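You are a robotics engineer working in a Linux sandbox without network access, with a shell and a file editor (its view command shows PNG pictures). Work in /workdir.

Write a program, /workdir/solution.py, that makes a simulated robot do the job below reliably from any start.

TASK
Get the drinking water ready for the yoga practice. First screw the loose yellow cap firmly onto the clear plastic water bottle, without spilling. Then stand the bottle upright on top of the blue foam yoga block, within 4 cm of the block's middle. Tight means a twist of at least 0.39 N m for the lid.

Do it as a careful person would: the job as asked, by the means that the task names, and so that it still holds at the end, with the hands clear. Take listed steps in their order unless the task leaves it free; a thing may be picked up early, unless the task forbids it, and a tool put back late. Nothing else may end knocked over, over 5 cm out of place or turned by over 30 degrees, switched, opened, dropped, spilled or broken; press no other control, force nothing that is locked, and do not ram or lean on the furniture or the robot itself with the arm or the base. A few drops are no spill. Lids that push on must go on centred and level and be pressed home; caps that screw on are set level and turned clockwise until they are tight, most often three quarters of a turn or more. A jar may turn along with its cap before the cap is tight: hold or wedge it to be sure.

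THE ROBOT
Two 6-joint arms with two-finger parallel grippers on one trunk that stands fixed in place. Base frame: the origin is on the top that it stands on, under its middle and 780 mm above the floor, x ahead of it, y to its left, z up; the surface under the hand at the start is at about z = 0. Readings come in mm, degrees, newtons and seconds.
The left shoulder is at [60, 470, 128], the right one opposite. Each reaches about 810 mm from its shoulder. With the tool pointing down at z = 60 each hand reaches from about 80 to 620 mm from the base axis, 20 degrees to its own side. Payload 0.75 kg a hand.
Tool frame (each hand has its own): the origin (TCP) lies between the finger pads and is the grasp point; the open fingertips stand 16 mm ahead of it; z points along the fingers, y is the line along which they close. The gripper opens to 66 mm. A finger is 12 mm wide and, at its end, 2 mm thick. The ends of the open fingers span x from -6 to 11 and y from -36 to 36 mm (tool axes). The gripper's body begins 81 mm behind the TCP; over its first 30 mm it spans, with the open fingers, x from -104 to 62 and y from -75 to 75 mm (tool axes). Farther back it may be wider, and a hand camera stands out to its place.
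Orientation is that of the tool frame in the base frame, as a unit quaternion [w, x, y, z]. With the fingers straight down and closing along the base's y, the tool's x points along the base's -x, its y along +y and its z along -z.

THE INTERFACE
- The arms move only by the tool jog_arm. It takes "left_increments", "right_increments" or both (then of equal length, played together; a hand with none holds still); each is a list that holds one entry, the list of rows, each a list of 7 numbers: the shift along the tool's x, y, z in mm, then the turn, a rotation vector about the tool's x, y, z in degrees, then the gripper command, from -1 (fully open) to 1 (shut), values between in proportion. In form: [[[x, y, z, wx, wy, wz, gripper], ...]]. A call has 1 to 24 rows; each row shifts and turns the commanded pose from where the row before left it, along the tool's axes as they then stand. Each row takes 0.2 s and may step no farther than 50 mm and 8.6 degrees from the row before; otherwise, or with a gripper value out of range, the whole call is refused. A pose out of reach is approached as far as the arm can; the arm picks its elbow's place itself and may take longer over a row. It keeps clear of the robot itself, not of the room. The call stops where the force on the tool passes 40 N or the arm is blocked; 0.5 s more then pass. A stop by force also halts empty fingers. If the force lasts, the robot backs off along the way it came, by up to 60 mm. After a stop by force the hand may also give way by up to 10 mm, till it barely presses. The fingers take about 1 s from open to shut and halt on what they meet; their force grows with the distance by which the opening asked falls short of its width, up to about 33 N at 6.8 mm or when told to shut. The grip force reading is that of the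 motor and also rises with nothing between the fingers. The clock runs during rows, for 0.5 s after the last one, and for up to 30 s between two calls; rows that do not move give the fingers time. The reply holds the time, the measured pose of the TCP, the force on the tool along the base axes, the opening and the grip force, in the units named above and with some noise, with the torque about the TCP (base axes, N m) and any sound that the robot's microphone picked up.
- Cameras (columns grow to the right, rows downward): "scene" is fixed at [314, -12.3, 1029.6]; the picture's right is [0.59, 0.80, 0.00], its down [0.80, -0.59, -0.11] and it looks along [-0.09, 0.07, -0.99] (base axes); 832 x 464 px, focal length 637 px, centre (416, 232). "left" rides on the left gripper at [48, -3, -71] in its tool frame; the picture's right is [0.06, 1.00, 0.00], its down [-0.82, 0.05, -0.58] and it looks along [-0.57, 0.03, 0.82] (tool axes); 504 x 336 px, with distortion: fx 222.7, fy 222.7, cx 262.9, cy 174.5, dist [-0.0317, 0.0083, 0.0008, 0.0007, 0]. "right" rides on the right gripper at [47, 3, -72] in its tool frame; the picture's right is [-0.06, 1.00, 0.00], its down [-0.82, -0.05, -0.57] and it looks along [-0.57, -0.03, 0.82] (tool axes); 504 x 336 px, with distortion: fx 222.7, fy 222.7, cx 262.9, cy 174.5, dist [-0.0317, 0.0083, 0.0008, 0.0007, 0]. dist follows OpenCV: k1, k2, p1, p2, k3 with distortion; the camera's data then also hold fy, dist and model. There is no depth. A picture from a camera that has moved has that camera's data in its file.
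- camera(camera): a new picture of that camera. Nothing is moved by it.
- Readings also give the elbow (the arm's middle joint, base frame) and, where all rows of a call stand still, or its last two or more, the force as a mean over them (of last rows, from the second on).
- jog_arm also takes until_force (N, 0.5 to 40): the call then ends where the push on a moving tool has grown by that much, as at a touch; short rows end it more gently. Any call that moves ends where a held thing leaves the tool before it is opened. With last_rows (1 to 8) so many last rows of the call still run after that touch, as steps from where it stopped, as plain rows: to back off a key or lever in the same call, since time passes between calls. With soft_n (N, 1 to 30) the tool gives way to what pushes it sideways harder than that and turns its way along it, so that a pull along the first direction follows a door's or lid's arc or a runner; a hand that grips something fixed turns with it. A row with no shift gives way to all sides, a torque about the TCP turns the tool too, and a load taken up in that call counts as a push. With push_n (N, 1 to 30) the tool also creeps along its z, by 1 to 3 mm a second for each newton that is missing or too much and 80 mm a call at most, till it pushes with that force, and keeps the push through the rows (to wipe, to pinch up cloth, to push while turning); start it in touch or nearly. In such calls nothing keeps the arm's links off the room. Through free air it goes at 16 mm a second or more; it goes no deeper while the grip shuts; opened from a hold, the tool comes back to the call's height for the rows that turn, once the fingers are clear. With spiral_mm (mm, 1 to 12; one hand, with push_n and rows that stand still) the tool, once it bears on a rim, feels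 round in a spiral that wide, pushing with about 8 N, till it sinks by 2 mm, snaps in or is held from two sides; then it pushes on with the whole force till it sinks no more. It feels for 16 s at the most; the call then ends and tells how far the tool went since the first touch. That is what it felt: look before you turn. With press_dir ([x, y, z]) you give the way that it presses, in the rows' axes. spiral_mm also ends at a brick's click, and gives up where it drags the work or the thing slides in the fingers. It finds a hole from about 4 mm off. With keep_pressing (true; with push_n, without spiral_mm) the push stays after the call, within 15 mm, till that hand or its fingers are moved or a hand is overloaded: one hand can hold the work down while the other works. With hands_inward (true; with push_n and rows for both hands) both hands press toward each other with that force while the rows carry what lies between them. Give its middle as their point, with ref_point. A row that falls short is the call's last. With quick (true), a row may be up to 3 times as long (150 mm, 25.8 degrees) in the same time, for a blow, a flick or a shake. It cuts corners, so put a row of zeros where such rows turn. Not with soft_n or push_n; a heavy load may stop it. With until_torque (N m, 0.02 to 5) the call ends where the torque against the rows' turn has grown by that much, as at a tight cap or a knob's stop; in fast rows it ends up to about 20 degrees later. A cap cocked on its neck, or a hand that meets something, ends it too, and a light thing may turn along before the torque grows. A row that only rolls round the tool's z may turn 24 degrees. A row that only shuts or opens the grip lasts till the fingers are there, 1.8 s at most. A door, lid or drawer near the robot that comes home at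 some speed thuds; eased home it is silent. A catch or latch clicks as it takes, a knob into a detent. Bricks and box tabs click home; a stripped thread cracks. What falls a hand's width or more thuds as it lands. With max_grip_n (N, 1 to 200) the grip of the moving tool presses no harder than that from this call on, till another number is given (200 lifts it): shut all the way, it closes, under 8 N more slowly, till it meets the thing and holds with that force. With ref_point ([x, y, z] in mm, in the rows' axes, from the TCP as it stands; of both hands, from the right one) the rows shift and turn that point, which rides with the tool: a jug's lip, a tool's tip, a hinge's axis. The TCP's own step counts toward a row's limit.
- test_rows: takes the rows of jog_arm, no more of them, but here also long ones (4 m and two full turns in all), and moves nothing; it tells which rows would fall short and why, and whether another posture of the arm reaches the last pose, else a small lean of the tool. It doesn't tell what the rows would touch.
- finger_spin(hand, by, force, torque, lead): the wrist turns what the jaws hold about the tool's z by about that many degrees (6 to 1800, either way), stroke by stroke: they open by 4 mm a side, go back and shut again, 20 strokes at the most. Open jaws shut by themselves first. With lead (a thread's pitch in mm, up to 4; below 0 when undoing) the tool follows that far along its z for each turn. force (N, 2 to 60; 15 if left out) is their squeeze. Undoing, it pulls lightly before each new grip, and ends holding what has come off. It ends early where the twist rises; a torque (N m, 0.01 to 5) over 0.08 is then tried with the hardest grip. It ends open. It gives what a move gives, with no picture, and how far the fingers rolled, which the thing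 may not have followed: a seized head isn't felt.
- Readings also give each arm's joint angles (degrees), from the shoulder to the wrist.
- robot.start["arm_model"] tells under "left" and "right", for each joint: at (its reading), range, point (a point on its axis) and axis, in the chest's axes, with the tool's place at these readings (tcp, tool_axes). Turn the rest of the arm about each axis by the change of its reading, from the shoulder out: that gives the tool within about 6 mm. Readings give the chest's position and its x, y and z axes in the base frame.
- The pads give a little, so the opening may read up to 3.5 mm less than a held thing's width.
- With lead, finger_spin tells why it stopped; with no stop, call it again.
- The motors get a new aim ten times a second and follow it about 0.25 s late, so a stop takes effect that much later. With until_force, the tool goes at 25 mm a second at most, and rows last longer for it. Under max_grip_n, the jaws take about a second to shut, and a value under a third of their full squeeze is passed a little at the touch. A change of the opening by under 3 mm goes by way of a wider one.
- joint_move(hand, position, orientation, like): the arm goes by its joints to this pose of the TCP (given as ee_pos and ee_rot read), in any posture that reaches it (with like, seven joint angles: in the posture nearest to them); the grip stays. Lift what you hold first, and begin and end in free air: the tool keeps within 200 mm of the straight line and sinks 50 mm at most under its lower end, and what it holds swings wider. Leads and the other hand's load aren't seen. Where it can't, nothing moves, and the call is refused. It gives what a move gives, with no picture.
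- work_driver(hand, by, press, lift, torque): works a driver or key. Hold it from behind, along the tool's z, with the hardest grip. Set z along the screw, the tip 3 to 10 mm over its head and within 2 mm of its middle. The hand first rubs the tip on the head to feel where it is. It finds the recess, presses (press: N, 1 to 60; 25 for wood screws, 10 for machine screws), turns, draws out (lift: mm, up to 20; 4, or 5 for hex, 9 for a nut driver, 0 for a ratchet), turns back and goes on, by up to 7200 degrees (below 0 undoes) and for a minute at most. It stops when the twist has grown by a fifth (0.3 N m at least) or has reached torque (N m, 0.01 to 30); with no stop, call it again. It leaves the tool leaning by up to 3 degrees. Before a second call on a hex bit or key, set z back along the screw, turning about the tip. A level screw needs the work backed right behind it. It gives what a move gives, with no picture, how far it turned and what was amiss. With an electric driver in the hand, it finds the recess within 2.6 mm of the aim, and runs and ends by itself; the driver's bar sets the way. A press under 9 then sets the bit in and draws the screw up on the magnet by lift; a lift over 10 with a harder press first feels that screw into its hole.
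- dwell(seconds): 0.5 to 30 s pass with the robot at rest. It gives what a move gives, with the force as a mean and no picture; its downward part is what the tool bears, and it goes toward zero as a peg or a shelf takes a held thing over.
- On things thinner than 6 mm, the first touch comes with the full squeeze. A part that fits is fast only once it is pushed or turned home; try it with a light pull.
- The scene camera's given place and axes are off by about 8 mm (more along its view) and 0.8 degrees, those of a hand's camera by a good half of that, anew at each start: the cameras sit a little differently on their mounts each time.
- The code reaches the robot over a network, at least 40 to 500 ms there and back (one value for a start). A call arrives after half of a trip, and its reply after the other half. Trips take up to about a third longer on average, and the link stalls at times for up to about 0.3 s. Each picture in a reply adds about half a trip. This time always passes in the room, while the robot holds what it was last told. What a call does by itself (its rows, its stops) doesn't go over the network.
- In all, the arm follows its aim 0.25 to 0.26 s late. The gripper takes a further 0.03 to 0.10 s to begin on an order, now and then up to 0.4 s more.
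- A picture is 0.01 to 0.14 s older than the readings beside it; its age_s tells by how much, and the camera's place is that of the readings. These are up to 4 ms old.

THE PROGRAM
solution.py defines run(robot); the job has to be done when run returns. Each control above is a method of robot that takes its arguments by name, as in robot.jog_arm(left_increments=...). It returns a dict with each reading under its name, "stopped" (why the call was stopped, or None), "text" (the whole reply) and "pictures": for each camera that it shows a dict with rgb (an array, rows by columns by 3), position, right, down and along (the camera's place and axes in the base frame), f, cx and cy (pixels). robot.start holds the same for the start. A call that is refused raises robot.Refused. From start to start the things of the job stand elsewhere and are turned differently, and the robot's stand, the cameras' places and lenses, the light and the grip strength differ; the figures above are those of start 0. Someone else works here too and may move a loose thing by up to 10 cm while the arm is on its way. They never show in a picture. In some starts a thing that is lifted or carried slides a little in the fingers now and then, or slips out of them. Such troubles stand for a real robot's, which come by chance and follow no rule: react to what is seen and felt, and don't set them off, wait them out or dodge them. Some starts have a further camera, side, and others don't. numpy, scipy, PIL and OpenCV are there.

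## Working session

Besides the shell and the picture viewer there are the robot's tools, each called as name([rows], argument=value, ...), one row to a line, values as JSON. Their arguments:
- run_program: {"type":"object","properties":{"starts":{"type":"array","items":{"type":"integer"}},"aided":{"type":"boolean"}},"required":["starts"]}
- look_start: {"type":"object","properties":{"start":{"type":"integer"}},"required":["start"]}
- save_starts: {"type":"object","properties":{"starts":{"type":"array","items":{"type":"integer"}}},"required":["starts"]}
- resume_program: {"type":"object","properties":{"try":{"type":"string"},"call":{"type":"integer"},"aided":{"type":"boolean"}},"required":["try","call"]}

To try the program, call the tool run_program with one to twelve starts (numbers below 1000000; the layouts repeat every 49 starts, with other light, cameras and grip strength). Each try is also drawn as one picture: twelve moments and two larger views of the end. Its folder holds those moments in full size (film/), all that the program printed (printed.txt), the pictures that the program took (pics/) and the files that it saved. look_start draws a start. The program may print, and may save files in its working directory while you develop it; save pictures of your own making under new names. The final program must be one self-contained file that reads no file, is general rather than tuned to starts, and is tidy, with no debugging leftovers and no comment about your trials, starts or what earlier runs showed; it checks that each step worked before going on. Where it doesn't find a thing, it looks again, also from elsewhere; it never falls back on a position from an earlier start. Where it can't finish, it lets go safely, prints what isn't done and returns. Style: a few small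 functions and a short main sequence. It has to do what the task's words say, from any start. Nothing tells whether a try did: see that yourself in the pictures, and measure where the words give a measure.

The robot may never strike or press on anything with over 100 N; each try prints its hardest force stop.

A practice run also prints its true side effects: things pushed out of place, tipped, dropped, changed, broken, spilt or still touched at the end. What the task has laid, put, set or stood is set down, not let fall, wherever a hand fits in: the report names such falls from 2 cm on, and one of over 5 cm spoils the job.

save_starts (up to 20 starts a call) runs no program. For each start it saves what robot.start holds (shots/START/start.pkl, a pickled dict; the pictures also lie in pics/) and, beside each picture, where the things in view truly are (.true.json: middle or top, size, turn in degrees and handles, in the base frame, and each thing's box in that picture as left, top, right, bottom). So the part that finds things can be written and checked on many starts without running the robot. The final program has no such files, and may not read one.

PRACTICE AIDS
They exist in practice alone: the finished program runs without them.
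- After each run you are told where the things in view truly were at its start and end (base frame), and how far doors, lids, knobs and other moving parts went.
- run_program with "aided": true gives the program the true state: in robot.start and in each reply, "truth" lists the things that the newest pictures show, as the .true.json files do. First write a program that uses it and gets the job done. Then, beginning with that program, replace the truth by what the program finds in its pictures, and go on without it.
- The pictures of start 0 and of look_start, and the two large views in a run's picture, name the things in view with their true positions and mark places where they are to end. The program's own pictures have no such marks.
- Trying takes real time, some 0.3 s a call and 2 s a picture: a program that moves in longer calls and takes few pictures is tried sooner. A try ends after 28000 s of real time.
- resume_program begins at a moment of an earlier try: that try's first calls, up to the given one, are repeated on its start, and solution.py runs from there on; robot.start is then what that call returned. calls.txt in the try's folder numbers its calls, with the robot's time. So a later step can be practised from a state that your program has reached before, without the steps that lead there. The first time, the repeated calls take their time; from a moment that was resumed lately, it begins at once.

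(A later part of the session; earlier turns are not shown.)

View /workdir/dev/m.png

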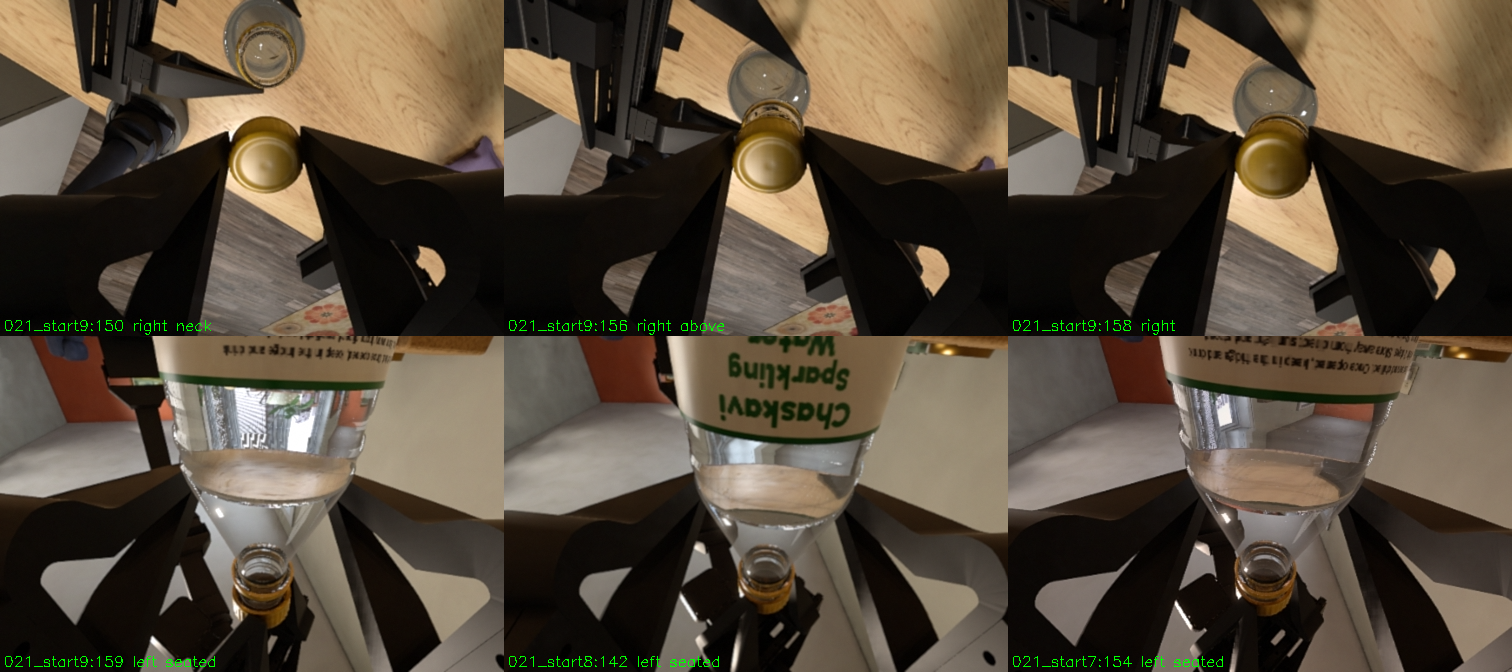

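```bash
cd /workdir/dev && cat build.sh && cat a/arm.py
```

```text
#!/bin/bash
cd /workdir/dev/a; cat arm.py vis.py seq.py hook.py > /workdir/solution.py; python3 -m pyflakes /workdir/solution.py 2>/dev/null || python3 -m py_compile /workdir/solution.py
"""Screws the yellow cap onto the water bottle and stands the bottle on the yoga block.

The left hand, held level, carries and steadies the bottle; the right hand, pointing down, handles the cap.
Lengths are in mm, angles in degrees, places in the base frame.
"""
from collections import namedtuple

import cv2
import numpy as np
from scipy.ndimage import map_coordinates
from scipy.spatial.transform import Rotation

UP = np.array([0.0, 0.0, 1.0])
SHOULDER = {"left": np.array([60.0, 470.0]), "right": np.array([60.0, -470.0])}
WORK_AREA = np.array([300.0, -100.0])
BLOCK_AREA = np.array([300.0, 170.0])
CAP_REST = np.array([296.0, -360.0])
OPEN = 66
NECK_Z = 198
TOP_Z = 211
BLOCK_Z = 76
STILL = [0] * 6


class Failed(Exception):
    """A step did not work."""


def length(v):
    return np.linalg.norm(v, axis=-1)


def unit(v):
    return v / length(v)[..., None]


def bearing(v):
    return np.degrees(np.arctan2(v[1], v[0]))


def toward(angle):
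    return np.array([np.cos(np.radians(angle)), np.sin(np.radians(angle))])


def turned(rotvec):
    return Rotation.from_rotvec(rotvec, degrees=True).as_matrix()


def tool(yaw, pitch):
    """Tool axes for a heading and a pitch (0 is level, 90 straight down)."""
    return turned([0, 0, yaw]) @ turned([0, 90 + pitch, 0])


def level(place):
    """Level axes for the left hand; near its shoulder they turn, to keep the elbow from swinging back."""
    away = place[:2] - SHOULDER["left"]
    return tool(bearing(away) - np.clip((400 - length(away)) / 3, 0, 50), 0)


class Arm:
    """One arm, steered by its readings. lean is the hand's measured tilt against them, in the arm's own axes."""

    def __init__(self, robot, side, readings):
        self.robot, self.side, self.readings = robot, side, readings
        self.shoulder, self.opening, self.lean = SHOULDER[side], OPEN, np.zeros(3)
        self.mount = mount_offset(readings["pictures"][side], self.pos, self.rot, self.read("width"))

    def read(self, name):
        return np.array(self.readings[f"{self.side}_{name}"])

    @property
    def pos(self):
        return self.read("ee_pos")

    @property
    def rot(self):
        return Rotation.from_quat(np.roll(self.read("ee_rot"), -1)).as_matrix()

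    @property
    def roll(self):
        return self.read("joint angles")[6]

    @property
    def holding(self):
        return self.opening == 0 and self.read("width") > 18

    @property
    def tilt(self):
        return turned(turned([0, 0, self.heading(self.pos)]) @ self.lean)

    def heading(self, place):
        return bearing(place[:2] - self.shoulder)

    def out(self, heading, reach, z):
        return np.r_[self.shoulder + reach * toward(heading), z]

    def turn_to(self, rot):
        return Rotation.from_matrix(rot @ (self.tilt @ self.rot).T).as_rotvec(degrees=True)

    def jog(self, rows, **options):
        rows = [[*map(float, row), 1 - 2 * self.opening / OPEN] for row in rows]
        for i in range(0, len(rows), 24):
            reply = self.robot.jog_arm(**{f"{self.side}_increments": [rows[i:i + 24]]}, **options)
            self.readings.update(reply)
            if reply["stopped"]:
                return reply["stopped"]

    def shift(self, delta, turn=(0, 0, 0), pace=30):
        """Shifts and turns the hand, both in base axes, by at most pace mm a row."""
        n = int(max(length(delta) / pace, length(turn) / min(7, pace / 3))) + 1
        step, twist = np.divide(delta, n), np.divide(turn, n)
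        axes = [turned(twist * i) @ self.rot for i in range(n)]
        stopped = self.jog([[*step @ a, *twist @ a] for a in axes])
        if stopped:
            raise Failed(stopped)

    def move(self, pos, rot, within=1.5, pace=30):
        """Goes to a pose, and corrects what the soft joints leave over."""
        for _ in range(7):
            delta, turn = pos - self.pos, self.turn_to(rot)
            if length(delta) < within and length(turn) < max(1, within / 2):
                return
            self.shift(delta, turn, pace)

    def descend(self, pos, rot):
        """Comes down to a pose, or till the hand bears on something, with no turning back: joint friction would
        then push it aside."""
        heights = [np.inf] * 3 + [self.pos[2]]
        for _ in range(40):
            delta = pos - self.pos
            if delta[2] > -1.5 or (heights[-4] - heights[-1] < 3 and self.read("contact_force")[2] > 7):
                return
            self.shift(np.r_[delta[:2], max(delta[2], -7)], self.turn_to(rot), pace=4)
            heights.append(self.pos[2])

    def roll_to(self, angle):
        """Turns the last joint to an angle."""
        turn = angle - self.roll
        n = int(abs(turn) / 20) + 1
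        self.jog([[0, 0, 0, 0, 0, turn / n]] * n)

    def grip(self, opening):
        self.opening = opening
        self.jog([STILL] * 2)
        return self.read("width")

    def look(self):
        """A picture from the hand, with the camera's place put right."""
        pic = dict(self.robot.camera(camera=self.side)["pictures"][self.side])
        pic["position"] = self.pos + self.tilt @ (pic["position"] - self.pos + self.rot @ self.mount)
        pic.update({axis: self.tilt @ pic[axis] for axis in ("right", "down", "along")})
        return pic
```

```bash
cd /workdir/dev && cat a/vis.py
```

```text
def project(pic, points):
    """Pixel places of points given in the base frame."""
    c = (points - pic["position"]) @ np.transpose([pic["right"], pic["down"], pic["along"]])
    xy = c[..., :2] / np.maximum(c[..., 2:], 1)
    r2 = np.minimum((xy ** 2).sum(-1, keepdims=True), 4)
    k1, k2 = pic.get("dist", [0, 0])[:2]
    return xy * (1 + k1 * r2 + k2 * r2 ** 2) * [pic["f"], pic.get("fy", pic["f"])] + [pic["cx"], pic["cy"]]


def sample(pic, image, points):
    """Values of an image at points given in the base frame; NaN outside it."""
    u, v = np.moveaxis(project(pic, points), -1, 0)
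    return map_coordinates(image, [v, u], order=1, cval=np.nan)


def lattice(spread, step):
    """Points of a regular grid round the origin."""
    ticks = [np.arange(-(s // d), s // d + 1) * d for s, d in zip(spread, np.broadcast_to(step, len(spread)))]
    return np.stack(np.meshgrid(*ticks), -1).reshape(-1, len(spread))


def channels(pic):
    return cv2.split(cv2.GaussianBlur(pic["rgb"].astype(np.float32), (0, 0), 0.6))


def yellowness(pic):
    red, green, blue = channels(pic)
    yellow = np.minimum.reduce([green, 0.85 * red, 2.7 * green - red]) - blue
    return np.clip((yellow / (green + 25) - 0.05) / 0.65, 0, 1)


def greyness(pic):
    """High on the clear bottle, low on wood, NaN on dark and on blue things."""
    red, green, blue = channels(pic)
    return np.where((red > 45) & (blue < 1.05 * red), 1 - 2 * yellowness(pic), np.nan)


def blueness(pic):
    """1 on the block, -1 on the table, 0 on the dark arms."""
    red, green, blue = channels(pic)
    return np.clip(12 * (blue - red) / (green + 25) + 0.3, -1, 1) * np.clip((np.maximum(red, blue) - 35) / 20, 0, 1)


Round = namedtuple("Round", "colour z radius half_height arc edge filling")
RING = Round(yellowness, 201, 15.5, 2.5, 100, 0.8, (2, 0))
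CAP = Round(yellowness, 6.5, 15.5, 5.5, 173, 0.8, (0, 1))
HEAD = Round(yellowness, 213.5, 15.5, 2.5, 100, 0.8, (0.7, 1.5))
BODY = Round(greyness, 75, 31, 66, 173, 3, (1, 1))


def outline_fit(pic, image, shape, places):
    """How well, from 0 to 1, an upright cylinder's outline shows at each place (x, y, z, sideways lean)."""
    centre, lean = places[:, None, :3], np.radians(places[:, None, 3:])
    view = pic["position"] - centre
    near, above = unit(view * [1, 1, 0]), np.sign(view[..., 2:])
    up = UP * np.cos(lean) + np.cross(UP, near) * np.sin(lean)
    angles = np.radians(np.linspace(-shape.arc, shape.arc, 25))[:, None]
    radial = near * np.cos(angles) + np.cross(up, near) * np.sin(angles)
    facing = np.clip(((radial * view).sum(-1, keepdims=True) - shape.radius) / 10, -1, 1)
    edge = centre + shape.radius * radial - shape.half_height * facing * above * up
    gap = np.maximum(shape.edge, length(view)[..., None] / pic["f"])
    outward = gap * above * unit(np.cross(np.cross(up, radial), view))
    contrast = np.nan_to_num(sample(pic, image, edge - outward) - sample(pic, image, edge + outward))
    middle = np.nan_to_num(sample(pic, image, centre + 0.3 * shape.radius * radial[:, ::4])).mean(1)
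    return np.clip(contrast / 0.3, -1, 1).mean(1) * np.minimum(1, np.interp(middle, (0, 1), shape.filling))


def refine(pic, image, shape, place, upright):
    """Improves a fit in ever finer steps; of equally good outlines it takes the outermost."""
    for size in (3, 2, 2, 1, 1, 0.6, 0.4, 0.2):
        view = place[:3] - pic["position"]
        across = 0.6 * unit(np.cross(UP, view))
        axes = np.eye(4)[:2] if upright else np.c_[[across, np.cross(across, unit(view)), view / 40, 0 * UP], [0, 0, 0, 1.5]]
        places = place + size * lattice([2] * len(axes), 1) @ axes
        places = places[abs(places[:, 3]) < 10]
        scores = outline_fit(pic, image, shape, places)
        index = (scores / length(places[:, :3] - pic["position"])).argmax()
        place = places[index]
    return scores[index], place[:3], place[3]


def find_round(pic, shape, guess, spread, height=0):
    """Best fit of a round thing within spread (sideways) and height of a guess: score, centre and lean."""
    image = shape.colour(pic)
    view = guess - pic["position"]
    step = shape.radius / 6
    stride = np.clip(step * length(view) / (abs(view[2]) + 1), step, length(view) / 20)
    points = guess + lattice((spread, spread, height), (stride, step, step)) @ turned([0, 0, bearing(view)]).T
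    reach = 2 * int(20 * pic["f"] / length(view)) + 1
    points = points[sample(pic, cv2.dilate(np.nan_to_num(image), np.ones((reach, reach))), points) > 0.5]
    if len(points) == 0:
        return 0, guess, 0
    places = np.vstack([np.c_[points, np.full(len(points), lean)] for lean in ((-6, 0, 6) if height else (0,))])
    scores = np.concatenate([outline_fit(pic, image, shape, part) for part in np.array_split(places, len(places) // 4000 + 1)])
    seeds = places[np.argsort(-scores / length(places[:, :3] - pic["position"]) ** 0.4)[:6]]
    fits = [refine(pic, image, shape, seed, height == 0) for seed in seeds]
    return max(fits, key=lambda fit: fit[0] / length(fit[1] - pic["position"]) ** 0.4)


def find_block(pic, guess, spread):
    """Best fit of the block's footprint near a guess: the share of it that is seen, and its middle."""
    cells = guess + lattice([spread + 140] * 2, 4)
    image, n = blueness(pic), int(len(cells) ** 0.5)
    foot, top = (np.nan_to_num(sample(pic, image, np.c_[cells, np.full(n * n, z)])) for z in (2, BLOCK_Z - 2))
    footprint, best = np.minimum(foot, top).reshape(n, n), (0, guess)
    for yaw in range(0, 180, 5):
        sides = lattice([140, 140], 4) @ np.transpose([toward(yaw), toward(yaw + 90)])
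        kernel = (np.abs(sides) < [114, 75]).all(1).reshape(71, 71)
        scores = cv2.filter2D(footprint, -1, kernel / kernel.sum(), borderType=cv2.BORDER_CONSTANT).ravel()
        if scores.max() > best[0]:
            best = scores.max(), cells[scores > scores.max() - 0.01].mean(0)
    return best


def mount_offset(pic, pos, rot, width):
    """Where a hand camera truly sits against its given place, in tool axes, from the open fingertips."""
    points, normals = [], []
    for s in (1, -1):
        y = s * width / 2
        for a, b, normal, n in (((-1, y, 16), (-6.4, y, -14), (-0.7, -0.7 * s, 0), 12),
                                ((8.6, y + 2.15 * s, 16), (14.6, y + 15 * s, -14), (0.7, 0, 0.7), 12),
                                ((-1, y, 16), (8.6, y, 16), (0, -s, 0), 6)):
            points += [np.add(a, np.subtract(b, a) * part) for part in np.linspace(0.12, 0.88, n)]
            normals += [normal] * n
    dark = np.log(np.clip(pic["rgb"].max(2).astype(np.float32), 25, 120))
    best = np.zeros(3)
    for spread, step, gap in ((14, 2, 2), (3, 1, 1), (1, 0.33, 0.6), (0.4, 0.1, 0.6)):
        offsets = best + lattice([spread] * 3, step)
        image = cv2.GaussianBlur(dark, (0, 0), max(gap, 0.8))
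        outside, inside = (sample(pic, image, pos + (points + side * np.array(normals) - offsets[:, None]) @ rot.T)
                           for side in (gap, -gap))
        fingers = np.clip(np.nan_to_num(outside - inside), -1, 1).reshape(len(offsets), 2, -1).mean(2)
        best = offsets[(fingers.min(1) + 0.5 * fingers.mean(1)).argmax()]
    return best
```

```bash
cd /workdir/dev && cat a/seq.py && cat a/hook.py
```

```text
def swing_level(left):
    """Takes the left hand aside by its joints, as rows would flip the wrist on the way."""
    quat = np.roll(Rotation.from_matrix(tool(0, 0)).as_quat(), 1)
    left.readings.update(left.robot.joint_move(hand="left", position=left.out(0, 400, 380).tolist(),
                                               orientation=quat.tolist(), like=[0, -20, 0, 110, 0, 0, 0]))


def park(left):
    """Lifts the open left hand clear of the bottle and takes it aside."""
    heading, reach = left.heading(left.pos), length(left.pos[:2] - left.shoulder)
    for place in (left.out(heading, min(reach, 660), 380), left.out(0, 400, 380)):
        left.move(place, level(place), within=15)


def lookout(right, heading=52):
    """Draws the right hand back to where it overlooks the table and hides little of it."""
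    right.move(right.out(heading, 260, 380), tool(heading, 75), within=15, pace=45)


def views(right):
    """Pictures from the fixed cameras, again and again with the right arm elsewhere, and from that hand."""
    for heading in (52, 10, 75, 30):
        for name in ("scene", "side"):
            if name in right.robot.start["pictures"]:
                yield right.robot.camera(camera=name)["pictures"][name]
        lookout(right, heading)
        yield right.look()


def survey(right, name, shape, least):
    """Rough place of a thing on the table."""
    for pic in views(right):
        if shape is None:
            score, place = find_block(pic, BLOCK_AREA, 280)
        else:
            score, place, _ = find_round(pic, shape, np.r_[WORK_AREA, shape.z], 320)
        note('survey', name, score, place)
        if score > least:
            return place[:2]
    raise Failed(f"the {name} was not found")


def face_neck(left, mark, neck, back, spread, within):
    """Lines the open left hand up with the neck, a given way before it, by a yellow mark on it: ring or cap."""
    above = (mark.z - NECK_Z) * UP
    for _ in range(4):
        axes, before = level(neck), neck
        left.move(neck - back * axes[:, 2], axes, within=within / 2, pace=10 + back / 5)
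        score, centre, lean = find_round(left.look(), mark, neck + above, spread, min(spread, 35))
        note('ring' if mark is RING else 'head', back, score, centre - above, 'lean', lean, 'rel', (centre - above - left.pos) @ axes)
        if score < 0.6:
            raise Failed("the left hand does not see the bottle's neck")
        neck = centre - above
        if back > 0 and mark is RING:
            left.lean[0] -= lean / 3
        if length((neck - before) @ axes * [0.5, 1, 0.5]) < within:
            break
    return neck


def reach_neck(left, mark, neck):
    """Brings the open left fingers round the neck from afar."""
    for back, spread, within in ((150, 130, 20), (70, 110, 6), (35, 25, 4), (0, 15, 3)):
        neck = face_neck(left, mark, neck, back, spread, within)
    return neck


def mark_height(left, mark):
    """Height of the held bottle's yellow mark above the left TCP."""
    pic, heights = left.look(), np.arange(-30, 25, 0.5)
    places = np.c_[left.pos + np.outer(heights, UP), 0 * heights]
    scores = outline_fit(pic, yellowness(pic), mark._replace(arc=50), places)
    note('height', heights[scores.argmax()], scores.max(), left.pos, left.read('width'), left.read('contact_force')[2])
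    return heights[scores.argmax()]


def grip_neck(left):
    if not 18 < left.grip(0) < 34:
        raise Failed("the left fingers missed the neck")


def carry(left, mark, goal):
    """Takes the held bottle to a place in short stages, upward first. False where it slips on the way."""
    held, stage = mark_height(left, mark), 4
    for _ in range(60):
        ahead = goal - left.pos
        if length(ahead) < 5:
            return True
        stage = 4 if ahead[2] > 5 else min(20, stage + 3)
        ahead[:2] *= 0 if ahead[2] > 5 else min(1, stage / length(ahead[:2]))
        ahead[2] = np.clip(ahead[2], -10, 10)
        left.shift(ahead, left.turn_to(level(left.pos + ahead)), pace=7)
        if not left.holding or mark_height(left, mark) < held - 8:
            return False
    return False


def set_down(left):
    """Lowers the bottle, if it is still held, till it stands, and lets go."""
    if left.holding:
        left.descend(np.r_[left.pos[:2], NECK_Z - 50], level(left.pos))
    left.look(); note('down', left.pos, left.read('contact_force')[2])
    left.grip(OPEN)


def way_to_spot(bottle, cap, block):
    """Shortest way for the bottle to a spot that both hands reach well and that leaves room round the cap."""
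    spots = bottle + lattice([280, 280], 5)
    path = bottle + np.linspace(0.2, 1, 5)[:, None, None] * (spots - bottle)
    reach = np.maximum(0, [length(spots - SHOULDER["right"]) - 440, length(spots - SHOULDER["left"]) - 710]).sum(0)
    crowding = np.maximum(0, [140 - length(spots - cap), 190 - length(spots), 75 - length(path - cap).min(0),
                              175 - length(path - block).min(0)]).sum(0)
    return spots[(length(spots - bottle) + 10 * reach + 20 * crowding).argmin()] - bottle


def bring_bottle(left, right, cap, block):
    """Carries the open bottle to a good spot, just clear of the table. Ends with open fingers round its neck."""
    neck = reach_neck(left, RING, np.r_[survey(right, "bottle", BODY, 0.5), NECK_Z])
    for _ in range(6):
        bottle = survey(right, "bottle", BODY, 0.4)
        way = way_to_spot(bottle, cap, block)
        note('spot', way)
        if length(way) < 20:
            return neck, bottle
        grip_neck(left)
        carry(left, RING, left.pos + np.r_[way, 14])
        set_down(left)
        neck = face_neck(left, RING, np.r_[left.pos[:2], neck[2]], 35, 30, 4)
        neck = face_neck(left, RING, neck, 0, 15, 3)
    raise Failed("the bottle keeps slipping")


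def steady(left, neck):
    """Holds the bottle down by its shoulder, clear of the right hand."""
    left.descend(neck - 40 * UP, level(neck))
    if not 38 < left.grip(0) < 62:
        raise Failed("the left fingers missed the bottle")
    left.shift(-12 * UP)
    note('steady', left.pos, left.read('width'), left.read('contact_force'))


def see(right, name, shape, place, spread):
    score, place, _ = find_round(right.look(), shape, place, spread)
    note(name, score, place, right.pos)
    if score < 0.55:
        raise Failed(f"the right hand does not see the {name}")
    return place


def pick_cap(right, cap, bottle):
    """Finds the cap from two heights, which also gives the hand's tilt, and takes it from above."""
    cap = np.r_[cap, CAP.z]
    roll = np.clip((right.heading(cap) - bearing(cap[:2] - bottle) + 180) % 360 - 180, -140, 140)
    axes = tool(right.heading(cap) - roll, 90)
    right.move(cap + 270 * UP, tool(right.heading(cap), 90), within=15)
    right.roll_to(roll)
    right.move(cap + 165 * UP, axes, within=3)
    high = see(right, "cap", CAP, cap, 130)
    if length(high[:2] - bottle) < 105:
        raise Failed("the cap lies too near the bottle")
    if length(high - cap) > 25:
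        right.move(high + 165 * UP, axes, within=3)
        high = see(right, "cap", CAP, high, 25)
    right.move(high + 55 * UP, axes, within=3)
    cap = see(right, "cap", CAP, high, 18)
    slope = np.degrees((high - cap) / 110) @ turned([0, 0, right.heading(cap)])
    right.lean += [-slope[1], slope[0], 0]
    note('lean', right.lean)
    right.grip(50)
    right.descend(cap + 34 * UP, axes)
    cap = see(right, "cap", CAP, cap, 12)
    right.descend(cap + 18 * UP, axes)
    right.jog([STILL] * 12, push_n=3)
    note('touch', right.pos, right.read('contact_force'))
    width = right.grip(0)
    note('capgrip', right.pos, width)
    if not 26 < width < 35:
        raise Failed("the right fingers missed the cap")
    right.move(np.r_[cap[:2], 40], axes, within=8, pace=10)
    right.move(np.r_[CAP_REST, 40], tool(right.heading(CAP_REST) - roll, 90), within=10, pace=15)
    right.look(); note('rest', right.pos, right.read('width'))


def seat_cap(right, bottle):
    """Lines the held cap up with the neck and feels it onto the rim."""
    if not right.holding:
        raise Failed("the cap slipped out of the fingers")
    right.roll_to(-150)
    right.move(np.r_[right.pos[:2], 290], tool(right.heading(right.pos) + 150, 90), within=15)
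    ring = np.r_[bottle, RING.z]
    axes = tool(right.heading(ring) + 150, 90)
    for aside, above, spread in ((25, 80, 60), (30, 60, 15)):
        right.move(ring - aside * axes[:, 0] + above * UP, axes, within=2, pace=20)
        ring = see(right, "neck", RING, ring, spread)
    right.move(ring + 60 * UP, axes, within=2, pace=10)
    right.descend(ring + 40 * UP, axes)
    right.look(); note('above', right.pos, right.read('contact_force'))
    right.jog([STILL] * 8, push_n=8, spiral_mm=5)
    right.look(); LEFT.look(); note('seated', right.pos, right.read('width'))


def screw_cap(left, right):
    """Turns the cap till both wrists feel it tight, taking a new grip where the wrist runs out."""
    height, start, twists = right.pos[2], right.roll, [0]
    right.jog([[0, 0, 0, 0, 0, 7]] * 24, until_torque=0.25, push_n=5)
    while max(twists) < 0.6 and sum(twist > 0.3 for twist in twists) < 9 and len(twists) < 50:
        if right.roll > 160:
            if right.pos[2] > height - 1.5:
                raise Failed("the cap does not take the thread")
            right.grip(46)
            right.roll_to(40)
            right.grip(0)
            start -= 120
        right.jog([[0, 0, 0, 0, 0, 3 if twists[-1] > 0.15 else 8]])
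        twists.append((right.read("moment")[2] - left.read("moment")[2]) / 2)
        if twists[-1] > 0.15: right.look()
        note('turn', right.roll - start, right.pos, right.read('moment')[2], left.read('moment')[2], right.read('width'), left.read('width'))
        if twists[-1] > 0.35 and right.roll - start < 170:
            right.roll_to(start - 20)
            raise Failed("the cap is cocked on the neck")
    right.grip(50)
    if max(twists) < 0.45:
        raise Failed("the cap does not get tight")


def let_go(left, right):
    """Puts down whatever the hands hold and draws both back."""
    right.move(np.r_[right.pos[:2], 300], right.tilt @ right.rot, within=15, pace=15)
    right.roll_to(0)
    if right.holding:
        axes = tool(right.heading(CAP_REST), 90)
        for z in (300, 50):
            right.move(np.r_[CAP_REST, z], axes, within=10)
        right.descend(np.r_[CAP_REST, 0], axes)
        right.grip(OPEN)
        right.shift(100 * UP)
    right.grip(OPEN)
    lookout(right)
    set_down(left)
    park(left)


def close_bottle(left, right):
    bottle, cap = survey(right, "bottle", BODY, 0.6), survey(right, "cap", CAP, 0.7)
    block = survey(right, "block", None, 0.45)
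    if length(way_to_spot(bottle, cap, block)) > 20:
        _, bottle = bring_bottle(left, right, cap, block)
        park(left)
    pick_cap(right, cap, bottle)
    neck, bottle = bring_bottle(left, right, CAP_REST, block)
    steady(left, neck)
    seat_cap(right, bottle)
    screw_cap(left, right)


def see_both(right, top, spread):
    """Places of the capped bottle and of the block's middle, both taken from one picture."""
    for pic in views(right):
        cap_score, cap, _ = find_round(pic, CAP, top, spread)
        block_score, block = find_block(pic, BLOCK_AREA, 280)
        note('way', cap_score, cap, block_score, block)
        if cap_score > 0.55 and block_score > 0.1:
            return cap[:2], block
    raise Failed("the bottle and the block were not seen together")


def lift_onto_block(left, right, way, base):
    """Carries the held bottle low up to the block, then up and over its middle, as the cameras see it."""
    start, lift = left.pos, BLOCK_Z - base + 16
    if length(way) > 200 and not carry(left, HEAD, start + np.r_[way * (1 - 190 / length(way)), 14]):
        raise Failed("the bottle slipped")
    goal = start + np.r_[way, lift]
    for _ in range(4):
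        if not carry(left, HEAD, goal):
            raise Failed("the bottle slipped")
        bottle, block = see_both(right, np.r_[left.pos[:2], TOP_Z + BLOCK_Z + 16], 80)
        note('over', left.pos, block - bottle)
        if length(block - bottle) < 12:
            return
        goal[:2] = left.pos[:2] + block - bottle


def stand_on_block(left, right):
    base = 0
    bottle, block = see_both(right, np.r_[WORK_AREA, TOP_Z], 320)
    for _ in range(4):
        try:
            reach_neck(left, HEAD, np.r_[bottle, NECK_Z + base])
            grip_neck(left)
            lift_onto_block(left, right, block - bottle, base)
        except Failed as error:
            print(f"trying again: {error}"); note('FAILED', str(error))
        if left.opening == 0:
            set_down(left)
            bottle, base = left.pos[:2], BLOCK_Z * (left.pos[2] > NECK_Z + BLOCK_Z / 2)
            left.look(); note('free')
        park(left)
        bottle, block = see_both(right, np.r_[bottle, TOP_Z + base], 160)
        note('end', block - bottle)
        if base and length(block - bottle) < 25:
            return
    raise Failed("the bottle does not come to stand in the block's middle")


def attempt(step, left, right):
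    """Runs a step, and begins it anew from free hands where it fails."""
    for _ in range(3):
        try:
            return step(left, right) or True
        except Failed as error:
            print(f"{step.__name__}: {error}"); note('FAILED', str(error))
        finally:
            let_go(left, right)


def run(robot):
    global LEFT
    readings = dict(robot.start)
    left, right = Arm(robot, "left", readings), Arm(robot, "right", readings)
    LEFT = left
    lookout(right)
    swing_level(left)
    if not attempt(close_bottle, left, right):
        print("Not done: the cap is not on tight, and the bottle is not on the block.")
    elif not attempt(stand_on_block, left, right):
        print("Not done: the closed bottle does not stand in the middle of the block.")


import pickle
np.set_printoptions(precision=1, suppress=True, linewidth=220)
class Spy:
    def __init__(s, robot):
        s._r = robot; s.start = robot.start; s.Refused = robot.Refused; s.truth = {}; s.last = dict(robot.start); s.tag = 'start'; s.n = 0; s.log = []
        s._note('start', {}, robot.start)
    def _note(s, name, kw, r):
        for t in r.get('truth') or []: s.truth[t['name']] = dict(t, n=s.n)
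        s.last.update({k: v for k, v in r.items() if k.startswith(('left_', 'right_')) or k == 't'})
        pics = {c: dict(p, rgb=cv2.imencode('.png', p['rgb'])[1]) for c, p in (r.get('pictures') or {}).items()}
        extra = {k: v for k, v in r.items() if not k.startswith(('left_', 'right_', 'chest')) and k not in ('t', 'text', 'pictures', 'truth', 'arm_model') and v}
        s.log.append(dict(n=s.n, call=name, tag=s.tag, kw=kw, pics=pics, truth=dict(s.truth), extra=extra, text=r.get('text'), read={k: v for k, v in s.last.items() if k.startswith(('left_', 'right_')) or k == 't'}))
        extra = {k: v for k, v in extra.items() if 'joints allow' not in k and 'head pan' not in k and 'joints allow' not in str(v)}
        if extra and name != 'start': NOTES.append('   ! %d %s %s' % (s.n, name, str(extra.get('stopped') or extra)[:260]))
        s.n += 1
    def __getattr__(s, name):
        def call(**kw):
            r = getattr(s._r, name)(**kw); s._note(name, kw, r); return r
        return call
    def tell(s, tag, h=None):
        g = lambda k: (s.truth[k]['centre'], s.truth[k].get('yaw'), s.truth[k].get('tilt')) if k in s.truth else None
        print(s.n - 1, tag, *( [np.array(s.last[h + '_ee_pos']), 'w', s.last[h + '_width'], 'Mz', s.last[h + '_moment'][2], 'q7', s.last[h + '_joint angles'][6]] if h else []), 'B', g('water bottle'), 'C', g('lid'))
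_run = run
NOTES = []
def note(tag, *a):
    g = lambda k: '%s %s/%s' % (np.array(SPY.truth[k]['centre']).astype(int), SPY.truth[k].get('tilt'), int(SPY.truth[k].get('yaw', 0))) if k in SPY.truth else ''
    line = ' '.join([str(SPY.n - 1), tag] + ['%.2f' % x if isinstance(x, (float, np.floating)) or getattr(x, 'ndim', 1) == 0 else str(x) for x in a]) + ' | B %s C %s' % (g('water bottle'), g('lid'))
    if tag in ('way', 'over', 'end'): line += ' K ' + g('foam yoga block')
    NOTES.append(line); SPY.log[-1]['tag'] = SPY.log[-1]['tag'] or tag; SPY.log[-1].setdefault('notes', []).append((tag, a))
def run(robot):
    global SPY
    SPY = Spy(robot); SPY.tag = ''
    try: _run(SPY)
    except Exception as e:
        import traceback; NOTES.append(traceback.format_exc()); print('CRASH', SPY.n, repr(e)[:150], [f.name for f in traceback.extract_tb(e.__traceback__)][2:])
    finally:
        pickle.dump(SPY.log, open('log.pkl', 'wb')); open('notes.txt', 'w').write('\n'.join(NOTES) + '\n')
```

```bash
cd /workdir/dev && cat summ.py t10.py show.py dump.py && ls ../runs | tail -20 && grep -v height ../runs/021_start9/notes.txt | cut -c1-220 | head -80
```

```text
import sys,glob,pickle,numpy as np
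np.set_printoptions(precision=0,suppress=True,linewidth=250)
for path in sorted([r for i in sys.argv[1].split(',') for r in glob.glob(f'/workdir/runs/{i}_*')],key=lambda r:int(r.split('start')[1])):
    L=pickle.load(open(path+'/log.pkl','rb')); N=[(t,a,e) for e in L for t,a in e.get('notes',[])]
    g=lambda tag:[(a,e) for t,a,e in N if t==tag]
    mn=lambda tag,i:'%.2f'%min([a[i] for a,e in g(tag)]) if g(tag) else '-'
    T=L[-1]['truth']; o=path.split('/')[-1]
    if 'water bottle' in T and 'foam yoga block' in T:
        B,K,C=(np.array(T[k]['centre']) for k in('water bottle','foam yoga block','lid'))
        o+=' off %.0f z %.0f cap %.0f'%(np.linalg.norm((B-K)[:2]),B[2],C[2]-B[2])
        tilts=[e['truth']['water bottle']['tilt'] for e in L if 'water bottle' in e['truth']]; o+=' maxtilt %d'%max(tilts)
    tw=[(a[2]-a[3])/2 for a,e in g('turn')]
    if tw: o+=' twist %.2f@%.0f free %.2f n%d'%(max(tw),g('turn')[-1][0][0],tw[0],sum(t>0.3 for t in tw))
    o+=f" | ring {mn('ring',1)} head {mn('head',1)} cap {mn('cap',0)} neck {mn('neck',0)} ht {mn('height',1)} views {len(g('survey'))},{len(g('way'))}"
    if g('seated'): o+=' seat %.0f'%(g('seated')[-1][0][0][2]-g('capgrip')[-1][0][0][2])
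    if g('end'): o+=' end %s'%g('end')[-1][0][0]
    print(o,len(L),[ (e['n'],a[0][:40]) for a,e in g('FAILED')] or '')
from ev import *
import sys
for path in runs(*sys.argv[1].split(',')):
    r=Run(path); o=path[-11:]
    for p in r.pics('above','right'):
        e=p['e']; R=rot(e['read'],'right'); pos=np.array(e['read']['right_ee_pos'])
        s,c,_=find_round(p,CAP,pos+9*R[:,2],10,6)
        s0,c0,_=find_round(p,CAP,pos+9.5*R[:,2],10)
        ring=[a[1] for q in r.L[:e['n']] for t,a in q.get('notes',[]) if t=='neck'][-1]
        d=(tr(p,'lid')-tr(p,'water bottle'))*[1,1,0]@R
        q=[x for x in r.L[e['n']:] if x['tag']=='seated'][0]; j=[x for x in r.L[e['n']:] if 'spiral_mm' in x['kw']][0]
        d2=(np.array(q['truth']['lid']['centre'])-q['truth']['water bottle']['centre'])*[1,1,0]@R
        print(o,'held %.2f'%s,(c-pos)@R,'flat',((c0-pos)@R)[:2],'tcp-ring',((pos-ring)@R)[:2],'true C-B',d[:2],tr(p,'lid')[2],'-> ',d2[:2],q['truth']['lid']['centre'][2],q['truth']['lid']['tilt'],'dt %.1f'%(j['read']['t']-e['read']['t']),'moved',(np.array(j['read']['right_ee_pos'])-pos)@R,(j['extra'].get('stopped') or '')[30:45])
import sys
from common import *
ims=[]
for a in sys.argv[3:]:
    run,ns=a.split(':'); L=log(run)
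    for n in ns.split(','):
        for e in ([L[int(n)]] if n.lstrip('-').isdigit() else [e for e in L if e['tag']==n]):
            ims+=[(dec(p)['rgb'],f"{run}:{e['n']} {c} {e['tag']}") for c,p in e['pics'].items()]
grid(ims,int(sys.argv[1]),float(sys.argv[2]))
import sys,pickle,numpy as np,glob
np.set_printoptions(precision=1,suppress=True,linewidth=250)
run=glob.glob(f'/workdir/runs/{sys.argv[1]}*')[0]; L=pickle.load(open(run+'/log.pkl','rb')); h=sys.argv[2]; a,b=int(sys.argv[3]),int(sys.argv[4])
for e in L[a:b+1]:
    r=e['read']; kw={k:(v if 'incr' not in k else (len(v[0]),np.round(v[0][0],1).tolist())) for k,v in e['kw'].items()}
    if e['call']=='camera': print(e['n'],'camera',e['kw']['camera'],e['tag'],[(k[:3],t['centre'],t.get('tilt')) for k,t in e['truth'].items() if t['n']==e['n'] and k in('lid','water bottle','foam yoga block')]); continue
    print(e['n'],r['t'],e['call'][:5],kw,'->',r[h+'_ee_pos'],'F',r[h+'_contact_force'],'Mz',r[h+'_moment'][2],'w',r[h+'_width'],r[h+'_finger_force'],e['extra'].get('stopped') or '')
015_start25
015_start32
015_start33
015_start37
015_start38
016_start0
017_start0
018_start0
019_start0
019_start2
019_start3
020_start0
020_start1
020_start3
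021_start4
021_start5
021_start6
021_start7
021_start8
021_start9
3 survey bottle 0.97 [348.7 111.3  75. ] | B [349 117 107] 0/-50 C [ 280 -150    7] 0/-90
4 survey cap 1.00 [ 278.7 -154.2    6.5] | B [349 117 107] 0/-50 C [ 280 -150    7] 0/-90
5 survey block 0.80 [404. 264.] | B [349 117 107] 0/-50 C [ 280 -150    7] 0/-90
6 survey bottle 0.98 [348.9 111.1  75. ] | B [349 117 107] 0/-50 C [ 280 -150    7] 0/-90
8 ring 150 0.90 [329.9 106.1 207.6] lean 5.10 rel [ -5.4 -20.2 142.8] | B [349 117 107] 0/-50 C [ 280 -150    7] 0/-90
12 ring 70 0.88 [330.9 109.  205.6] lean 2.70 rel [ 0.5  2.8 66.8] | B [349 117 107] 0/-50 C [ 280 -150    7] 0/-90
15 ring 35 0.89 [331.5 109.9 203.4] lean 2.10 rel [ 3.6  1.9 34.1] | B [349 117 107] 0/-50 C [ 280 -150    7] 0/-90
19 ring 0 0.95 [333.5 109.2 201.7] lean 4.80 rel [2.1 1.8 0.9] | B [349 117 107] 0/-50 C [ 280 -150    7] 0/-90
20 survey bottle 0.75 [351.4 112.6  75. ] | B [349 117 107] 0/-50 C [ 280 -150    7] 0/-90
20 spot [-165. -160.] | B [349 117 107] 0/-50 C [ 280 -150    7] 0/-90
64 down [167.2 -52.1 209.1] 7.50 | B [186 -52 107] 2/-75 C [ 280 -150    7] 0/-90
68 ring 35 0.93 [167.6 -61.6 208.5] lean 2.40 rel [-7.6 -2.  44.8] | B [187 -56 107] 0/-75 C [ 280 -150    7] 0/-90
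76 ring 35 0.94 [168.1 -61.2 208.2] lean 3.30 rel [-0.2 -1.1 34.9] | B [187 -56 107] 0/-75 C [ 280 -150    7] 0/-90
80 ring 0 0.96 [169.1 -59.7 205.8] lean -1.20 rel [ 2.6  2.3 -2.3] | B [187 -56 107] 0/-75 C [ 280 -150    7] 0/-90
81 survey bottle 0.55 [187.  -59.6  75. ] | B [187 -56 107] 0/-75 C [ 280 -150    7] 0/-90
81 spot [ 0. 10.] | B [187 -56 107] 0/-75 C [ 280 -150    7] 0/-90
92 cap 0.97 [ 271.  -163.7    6.5] [ 279.3 -154.4  168.8] | B [187 -56 107] 0/-75 C [ 280 -150    7] 0/-90
95 cap 0.87 [ 278.2 -160.5    6.5] [ 270.4 -163.4   61.7] | B [187 -56 107] 0/-75 C [ 280 -150    7] 0/-90
95 lean [-2.1 -3.5  0. ] | B [187 -56 107] 0/-75 C [ 280 -150    7] 0/-90
101 cap 0.92 [ 281.1 -158.     6.5] [ 280.4 -158.1   41.5] | B [187 -56 107] 0/-75 C [ 280 -150    7] 0/-90
105 touch [ 280.9 -157.7   17.6] [-1.  -1.6  3.1] | B [187 -56 107] 0/-75 C [ 280 -150    7] 0/-90
106 capgrip [ 280.6 -158.6   17.6] 29.70 | B [187 -56 107] 0/-75 C [ 279 -151    7] 0/-90
110 rest [ 298.7 -353.7   43.1] 30.00 | B [187 -56 107] 0/-75 C [ 299 -353   33] 2/-120
111 survey bottle 0.62 [187.  -59.7  75. ] | B [187 -56 107] 0/-75 C [ 299 -353   33] 2/-120
113 ring 150 0.79 [162.6 -54.5 210.1] lean 0.90 rel [-17.8 -29.  143.7] | B [187 -56 107] 0/-75 C [ 299 -354   33] 2/-121
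116 ring 150 0.94 [167.2 -70.5 216.3] lean -1.50 rel [ -4.2   3.  165. ] | B [187 -56 107] 0/-75 C [ 299 -354   33] 2/-121
119 ring 70 0.87 [165.7 -59.  208.8] lean 1.20 rel [ 7.   0.6 57.7] | B [187 -56 107] 0/-75 C [ 298 -354   33] 2/-121
125 ring 70 0.83 [164.4 -53.9 206.9] lean -0.30 rel [ 0.6  0.2 65.7] | B [187 -56 107] 0/-75 C [ 298 -354   33] 2/-121
129 ring 35 0.88 [166.6 -57.6 206.5] lean 2.70 rel [ 0.6  2.1 37.7] | B [187 -56 107] 0/-75 C [ 298 -354   34] 2/-121
132 ring 0 0.95 [169.1 -59.6 205.6] lean -1.80 rel [1.7 2.  1.7] | B [187 -56 107] 0/-75 C [ 298 -354   34] 2/-121
133 survey bottle 0.55 [186.2 -62.6  75. ] | B [187 -56 107] 0/-75 C [ 298 -354   34] 2/-121
133 spot [0. 0.] | B [187 -56 107] 0/-75 C [ 298 -354   34] 2/-121
142 steady [166.2 -60.1 165.1] 52.50 [-0.6  2.2 11.6] | B [187 -57 107] 0/-75 C [ 299 -354   34] 2/-121
146 neck 0.99 [191.2 -65.5 201. ] [167.8 -80.6 279.5] | B [187 -57 107] 0/-75 C [161 -70 269] 1/177
150 neck 1.00 [191.4 -65.9 201. ] [169.9 -86.1 259.7] | B [187 -57 107] 0/-75 C [163 -76 248] 1/177
156 above [192.7 -65.  237.3] [ 4.7 13.3  7.2] | B [187 -57 107] 0/-75 C [186 -55 226] 1/177
   ! 157 jog_arm {'the right tool went since the first touch': [1.5, 3.2, -3.8]}
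159 seated [193.6 -61.9 226.2] 30.30 | B [188 -56 107] 1/-75 C [187 -52 217] 9/175
   ! 160 jog_arm stopped in row 14 (right hand): the torque grew by the amount asked; the commanded pose is now the measured one
161 turn 99.50 [204.5 -65.8 227.5] 0.08 -0.04 30.50 50.20 | B [181 -54 108] 3/-78 C [198 -52 220] 12/75
162 turn 107.20 [206.3 -67.5 227.6] 0.21 -0.07 30.50 50.10 | B [182 -54 108] 3/-78 C [201 -54 220] 12/67
163 turn 115.00 [207.3 -69.4 227.8] 0.23 -0.02 30.50 50.10 | B [182 -54 108] 3/-78 C [202 -56 220] 12/59
165 turn 123.00 [209.  -70.8 227.8] 0.36 0.00 30.50 49.80 | B [183 -53 108] 3/-77 C [204 -57 220] 12/51
167 turn 125.90 [209.1 -71.4 228. ] 0.36 -0.04 30.50 49.80 | B [183 -53 108] 3/-77 C [204 -58 220] 12/48
169 turn 128.90 [208.8 -72.  228.1] 0.31 -0.01 30.50 50.00 | B [183 -53 108] 3/-77 C [204 -58 220] 12/45
171 turn 131.80 [209.6 -72.4 228.1] 0.35 0.03 30.50 50.00 | B [184 -53 108] 3/-77 C [205 -59 220] 12/42
173 turn 134.90 [210.7 -72.9 228.1] 0.37 0.05 30.50 50.00 | B [184 -53 108] 3/-77 C [206 -59 220] 12/39
175 turn 137.60 [211.  -73.  228.2] 0.41 0.06 30.50 49.70 | B [184 -52 108] 4/-77 C [207 -59 220] 12/36
177 turn 140.40 [211.  -73.2 228.3] 0.40 0.03 30.40 49.70 | B [185 -52 108] 4/-77 C [207 -60 220] 12/33
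179 turn 143.30 [211.2 -73.6 228.4] 0.42 0.07 30.40 49.90 | B [185 -52 108] 4/-76 C [207 -60 220] 12/30
181 turn 146.40 [210.9 -74.1 228.8] 0.40 0.05 30.40 49.90 | B [185 -52 108] 4/-76 C [207 -61 221] 12/27
183 turn 149.50 [211.2 -74.5 228.9] 0.41 0.06 30.40 49.90 | B [185 -52 108] 4/-76 C [208 -61 221] 13/24
184 turn 152.60 [210.9 -75.1 228.9] 0.35 0.11 30.40 49.90 | B [185 -52 108] 4/-76 C [208 -62 221] 13/21
185 turn 161.20 [210.8 -75.4 229. ] 0.25 0.15 30.40 49.90 | B [186 -51 108] 5/-75 C [208 -62 221] 13/12
186 turn 169.10 [210.3 -74.3 229.3] 0.19 0.05 30.40 49.40 | B [187 -50 108] 5/-72 C [208 -62 221] 14/5
187 turn 177.60 [208.4 -71.2 228.9] 0.13 0.03 30.40 47.90 | B [187 -48 108] 6/-66 C [206 -58 221] 15/-4
189 turn 185.20 [208.  -71.6 229. ] 0.27 -0.07 30.40 48.10 | B [188 -48 108] 6/-65 C [206 -59 221] 15/-11
190 turn 188.20 [207.5 -72.1 229.1] 0.24 -0.04 30.40 48.10 | B [188 -48 108] 6/-65 C [205 -60 221] 15/-14
192 turn 195.90 [207.6 -72.8 229.4] 0.25 -0.09 30.40 47.70 | B [189 -47 108] 7/-65 C [205 -61 221] 15/-22
194 turn 199.20 [207.6 -72.8 229.4] 0.28 -0.05 30.40 47.60 | B [189 -47 108] 7/-65 C [205 -61 221] 15/-25
195 turn 202.40 [207.5 -72.8 229.5] 0.22 -0.03 30.40 47.60 | B [190 -47 108] 7/-64 C [205 -61 222] 16/-29
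197 turn 209.90 [207.2 -73.1 229.5] 0.33 -0.20 29.90 47.50 | B [191 -46 109] 7/-64 C [205 -61 222] 16/-36
199 turn 212.70 [207.1 -73.  229.5] 0.31 -0.10 29.90 47.20 | B [191 -46 109] 8/-63 C [205 -62 222] 16/-39
201 turn 216.10 [207.1 -72.9 229.5] 0.30 -0.16 29.90 47.40 | B [192 -46 109] 8/-62 C [205 -62 222] 16/-42
203 turn 219.00 [206.8 -72.7 229.7] 0.28 -0.17 29.90 47.40 | B [192 -46 109] 8/-62 C [205 -62 222] 16/-45
205 turn 222.00 [206.6 -72.7 229.7] 0.27 -0.15 29.90 47.30 | B [192 -46 109] 8/-62 C [205 -62 222] 16/-48
207 turn 225.30 [206.3 -72.6 229.7] 0.27 -0.18 29.90 47.30 | B [193 -46 109] 8/-61 C [204 -62 222] 16/-52
208 turn 228.40 [205.8 -72.7 229.5] 0.21 -0.07 29.90 47.30 | B [193 -46 109] 8/-61 C [204 -62 222] 16/-55
210 turn 236.20 [204.8 -72.7 229.6] 0.20 -0.16 29.90 47.30 | B [194 -45 109] 9/-61 C [203 -62 222] 16/-63
211 turn 239.30 [204.1 -72.5 229.9] 0.16 -0.11 29.90 47.30 | B [194 -45 109] 9/-61 C [202 -62 222] 16/-65
212 turn 247.40 [202.6 -72.  229.4] 0.16 -0.11 29.90 47.30 | B [194 -45 109] 9/-61 C [200 -62 222] 17/-73
213 turn 255.90 [202.7 -69.2 229.6] -0.01 0.15 30.30 46.80 | B [189 -47 109] 8/-61 C [200 -60 222] 17/-82
214 turn 263.90 [203.2 -66.6 229.4] 0.00 0.06 30.30 45.70 | B [184 -49 109] 8/-62 C [200 -57 222] 17/-90
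215 turn 272.00 [202.8 -66.7 229.4] 0.02 0.03 30.30 45.70 | B [184 -49 109] 8/-62 C [200 -57 221] 16/-98
216 turn 279.80 [202.7 -66.1 229.4] 0.03 0.00 30.30 45.70 | B [184 -49 109] 8/-62 C [199 -57 221] 16/-106
217 turn 287.90 [202.2 -66.2 229.3] 0.01 0.04 30.30 45.70 | B [184 -49 109] 8/-62 C [198 -57 221] 16/-114
218 turn 295.90 [202.4 -66.4 229.3] 0.01 0.02 30.30 45.60 | B [184 -50 109] 8/-62 C [198 -58 221] 16/-122
219 turn 303.60 [202.4 -66.9 229.4] 0.11 -0.10 30.30 45.60 | B [184 -49 109] 8/-62 C [198 -58 221] 16/-129
220 turn 311.30 [203.7 -68.5 229.3] 0.23 -0.03 30.30 45.60 | B [185 -49 109] 8/-62 C [199 -60 222] 16/-137
220 FAILED the cap does not take the thread | B [185 -49 109] 8/-62 C [199 -60 222] 16/-137
```

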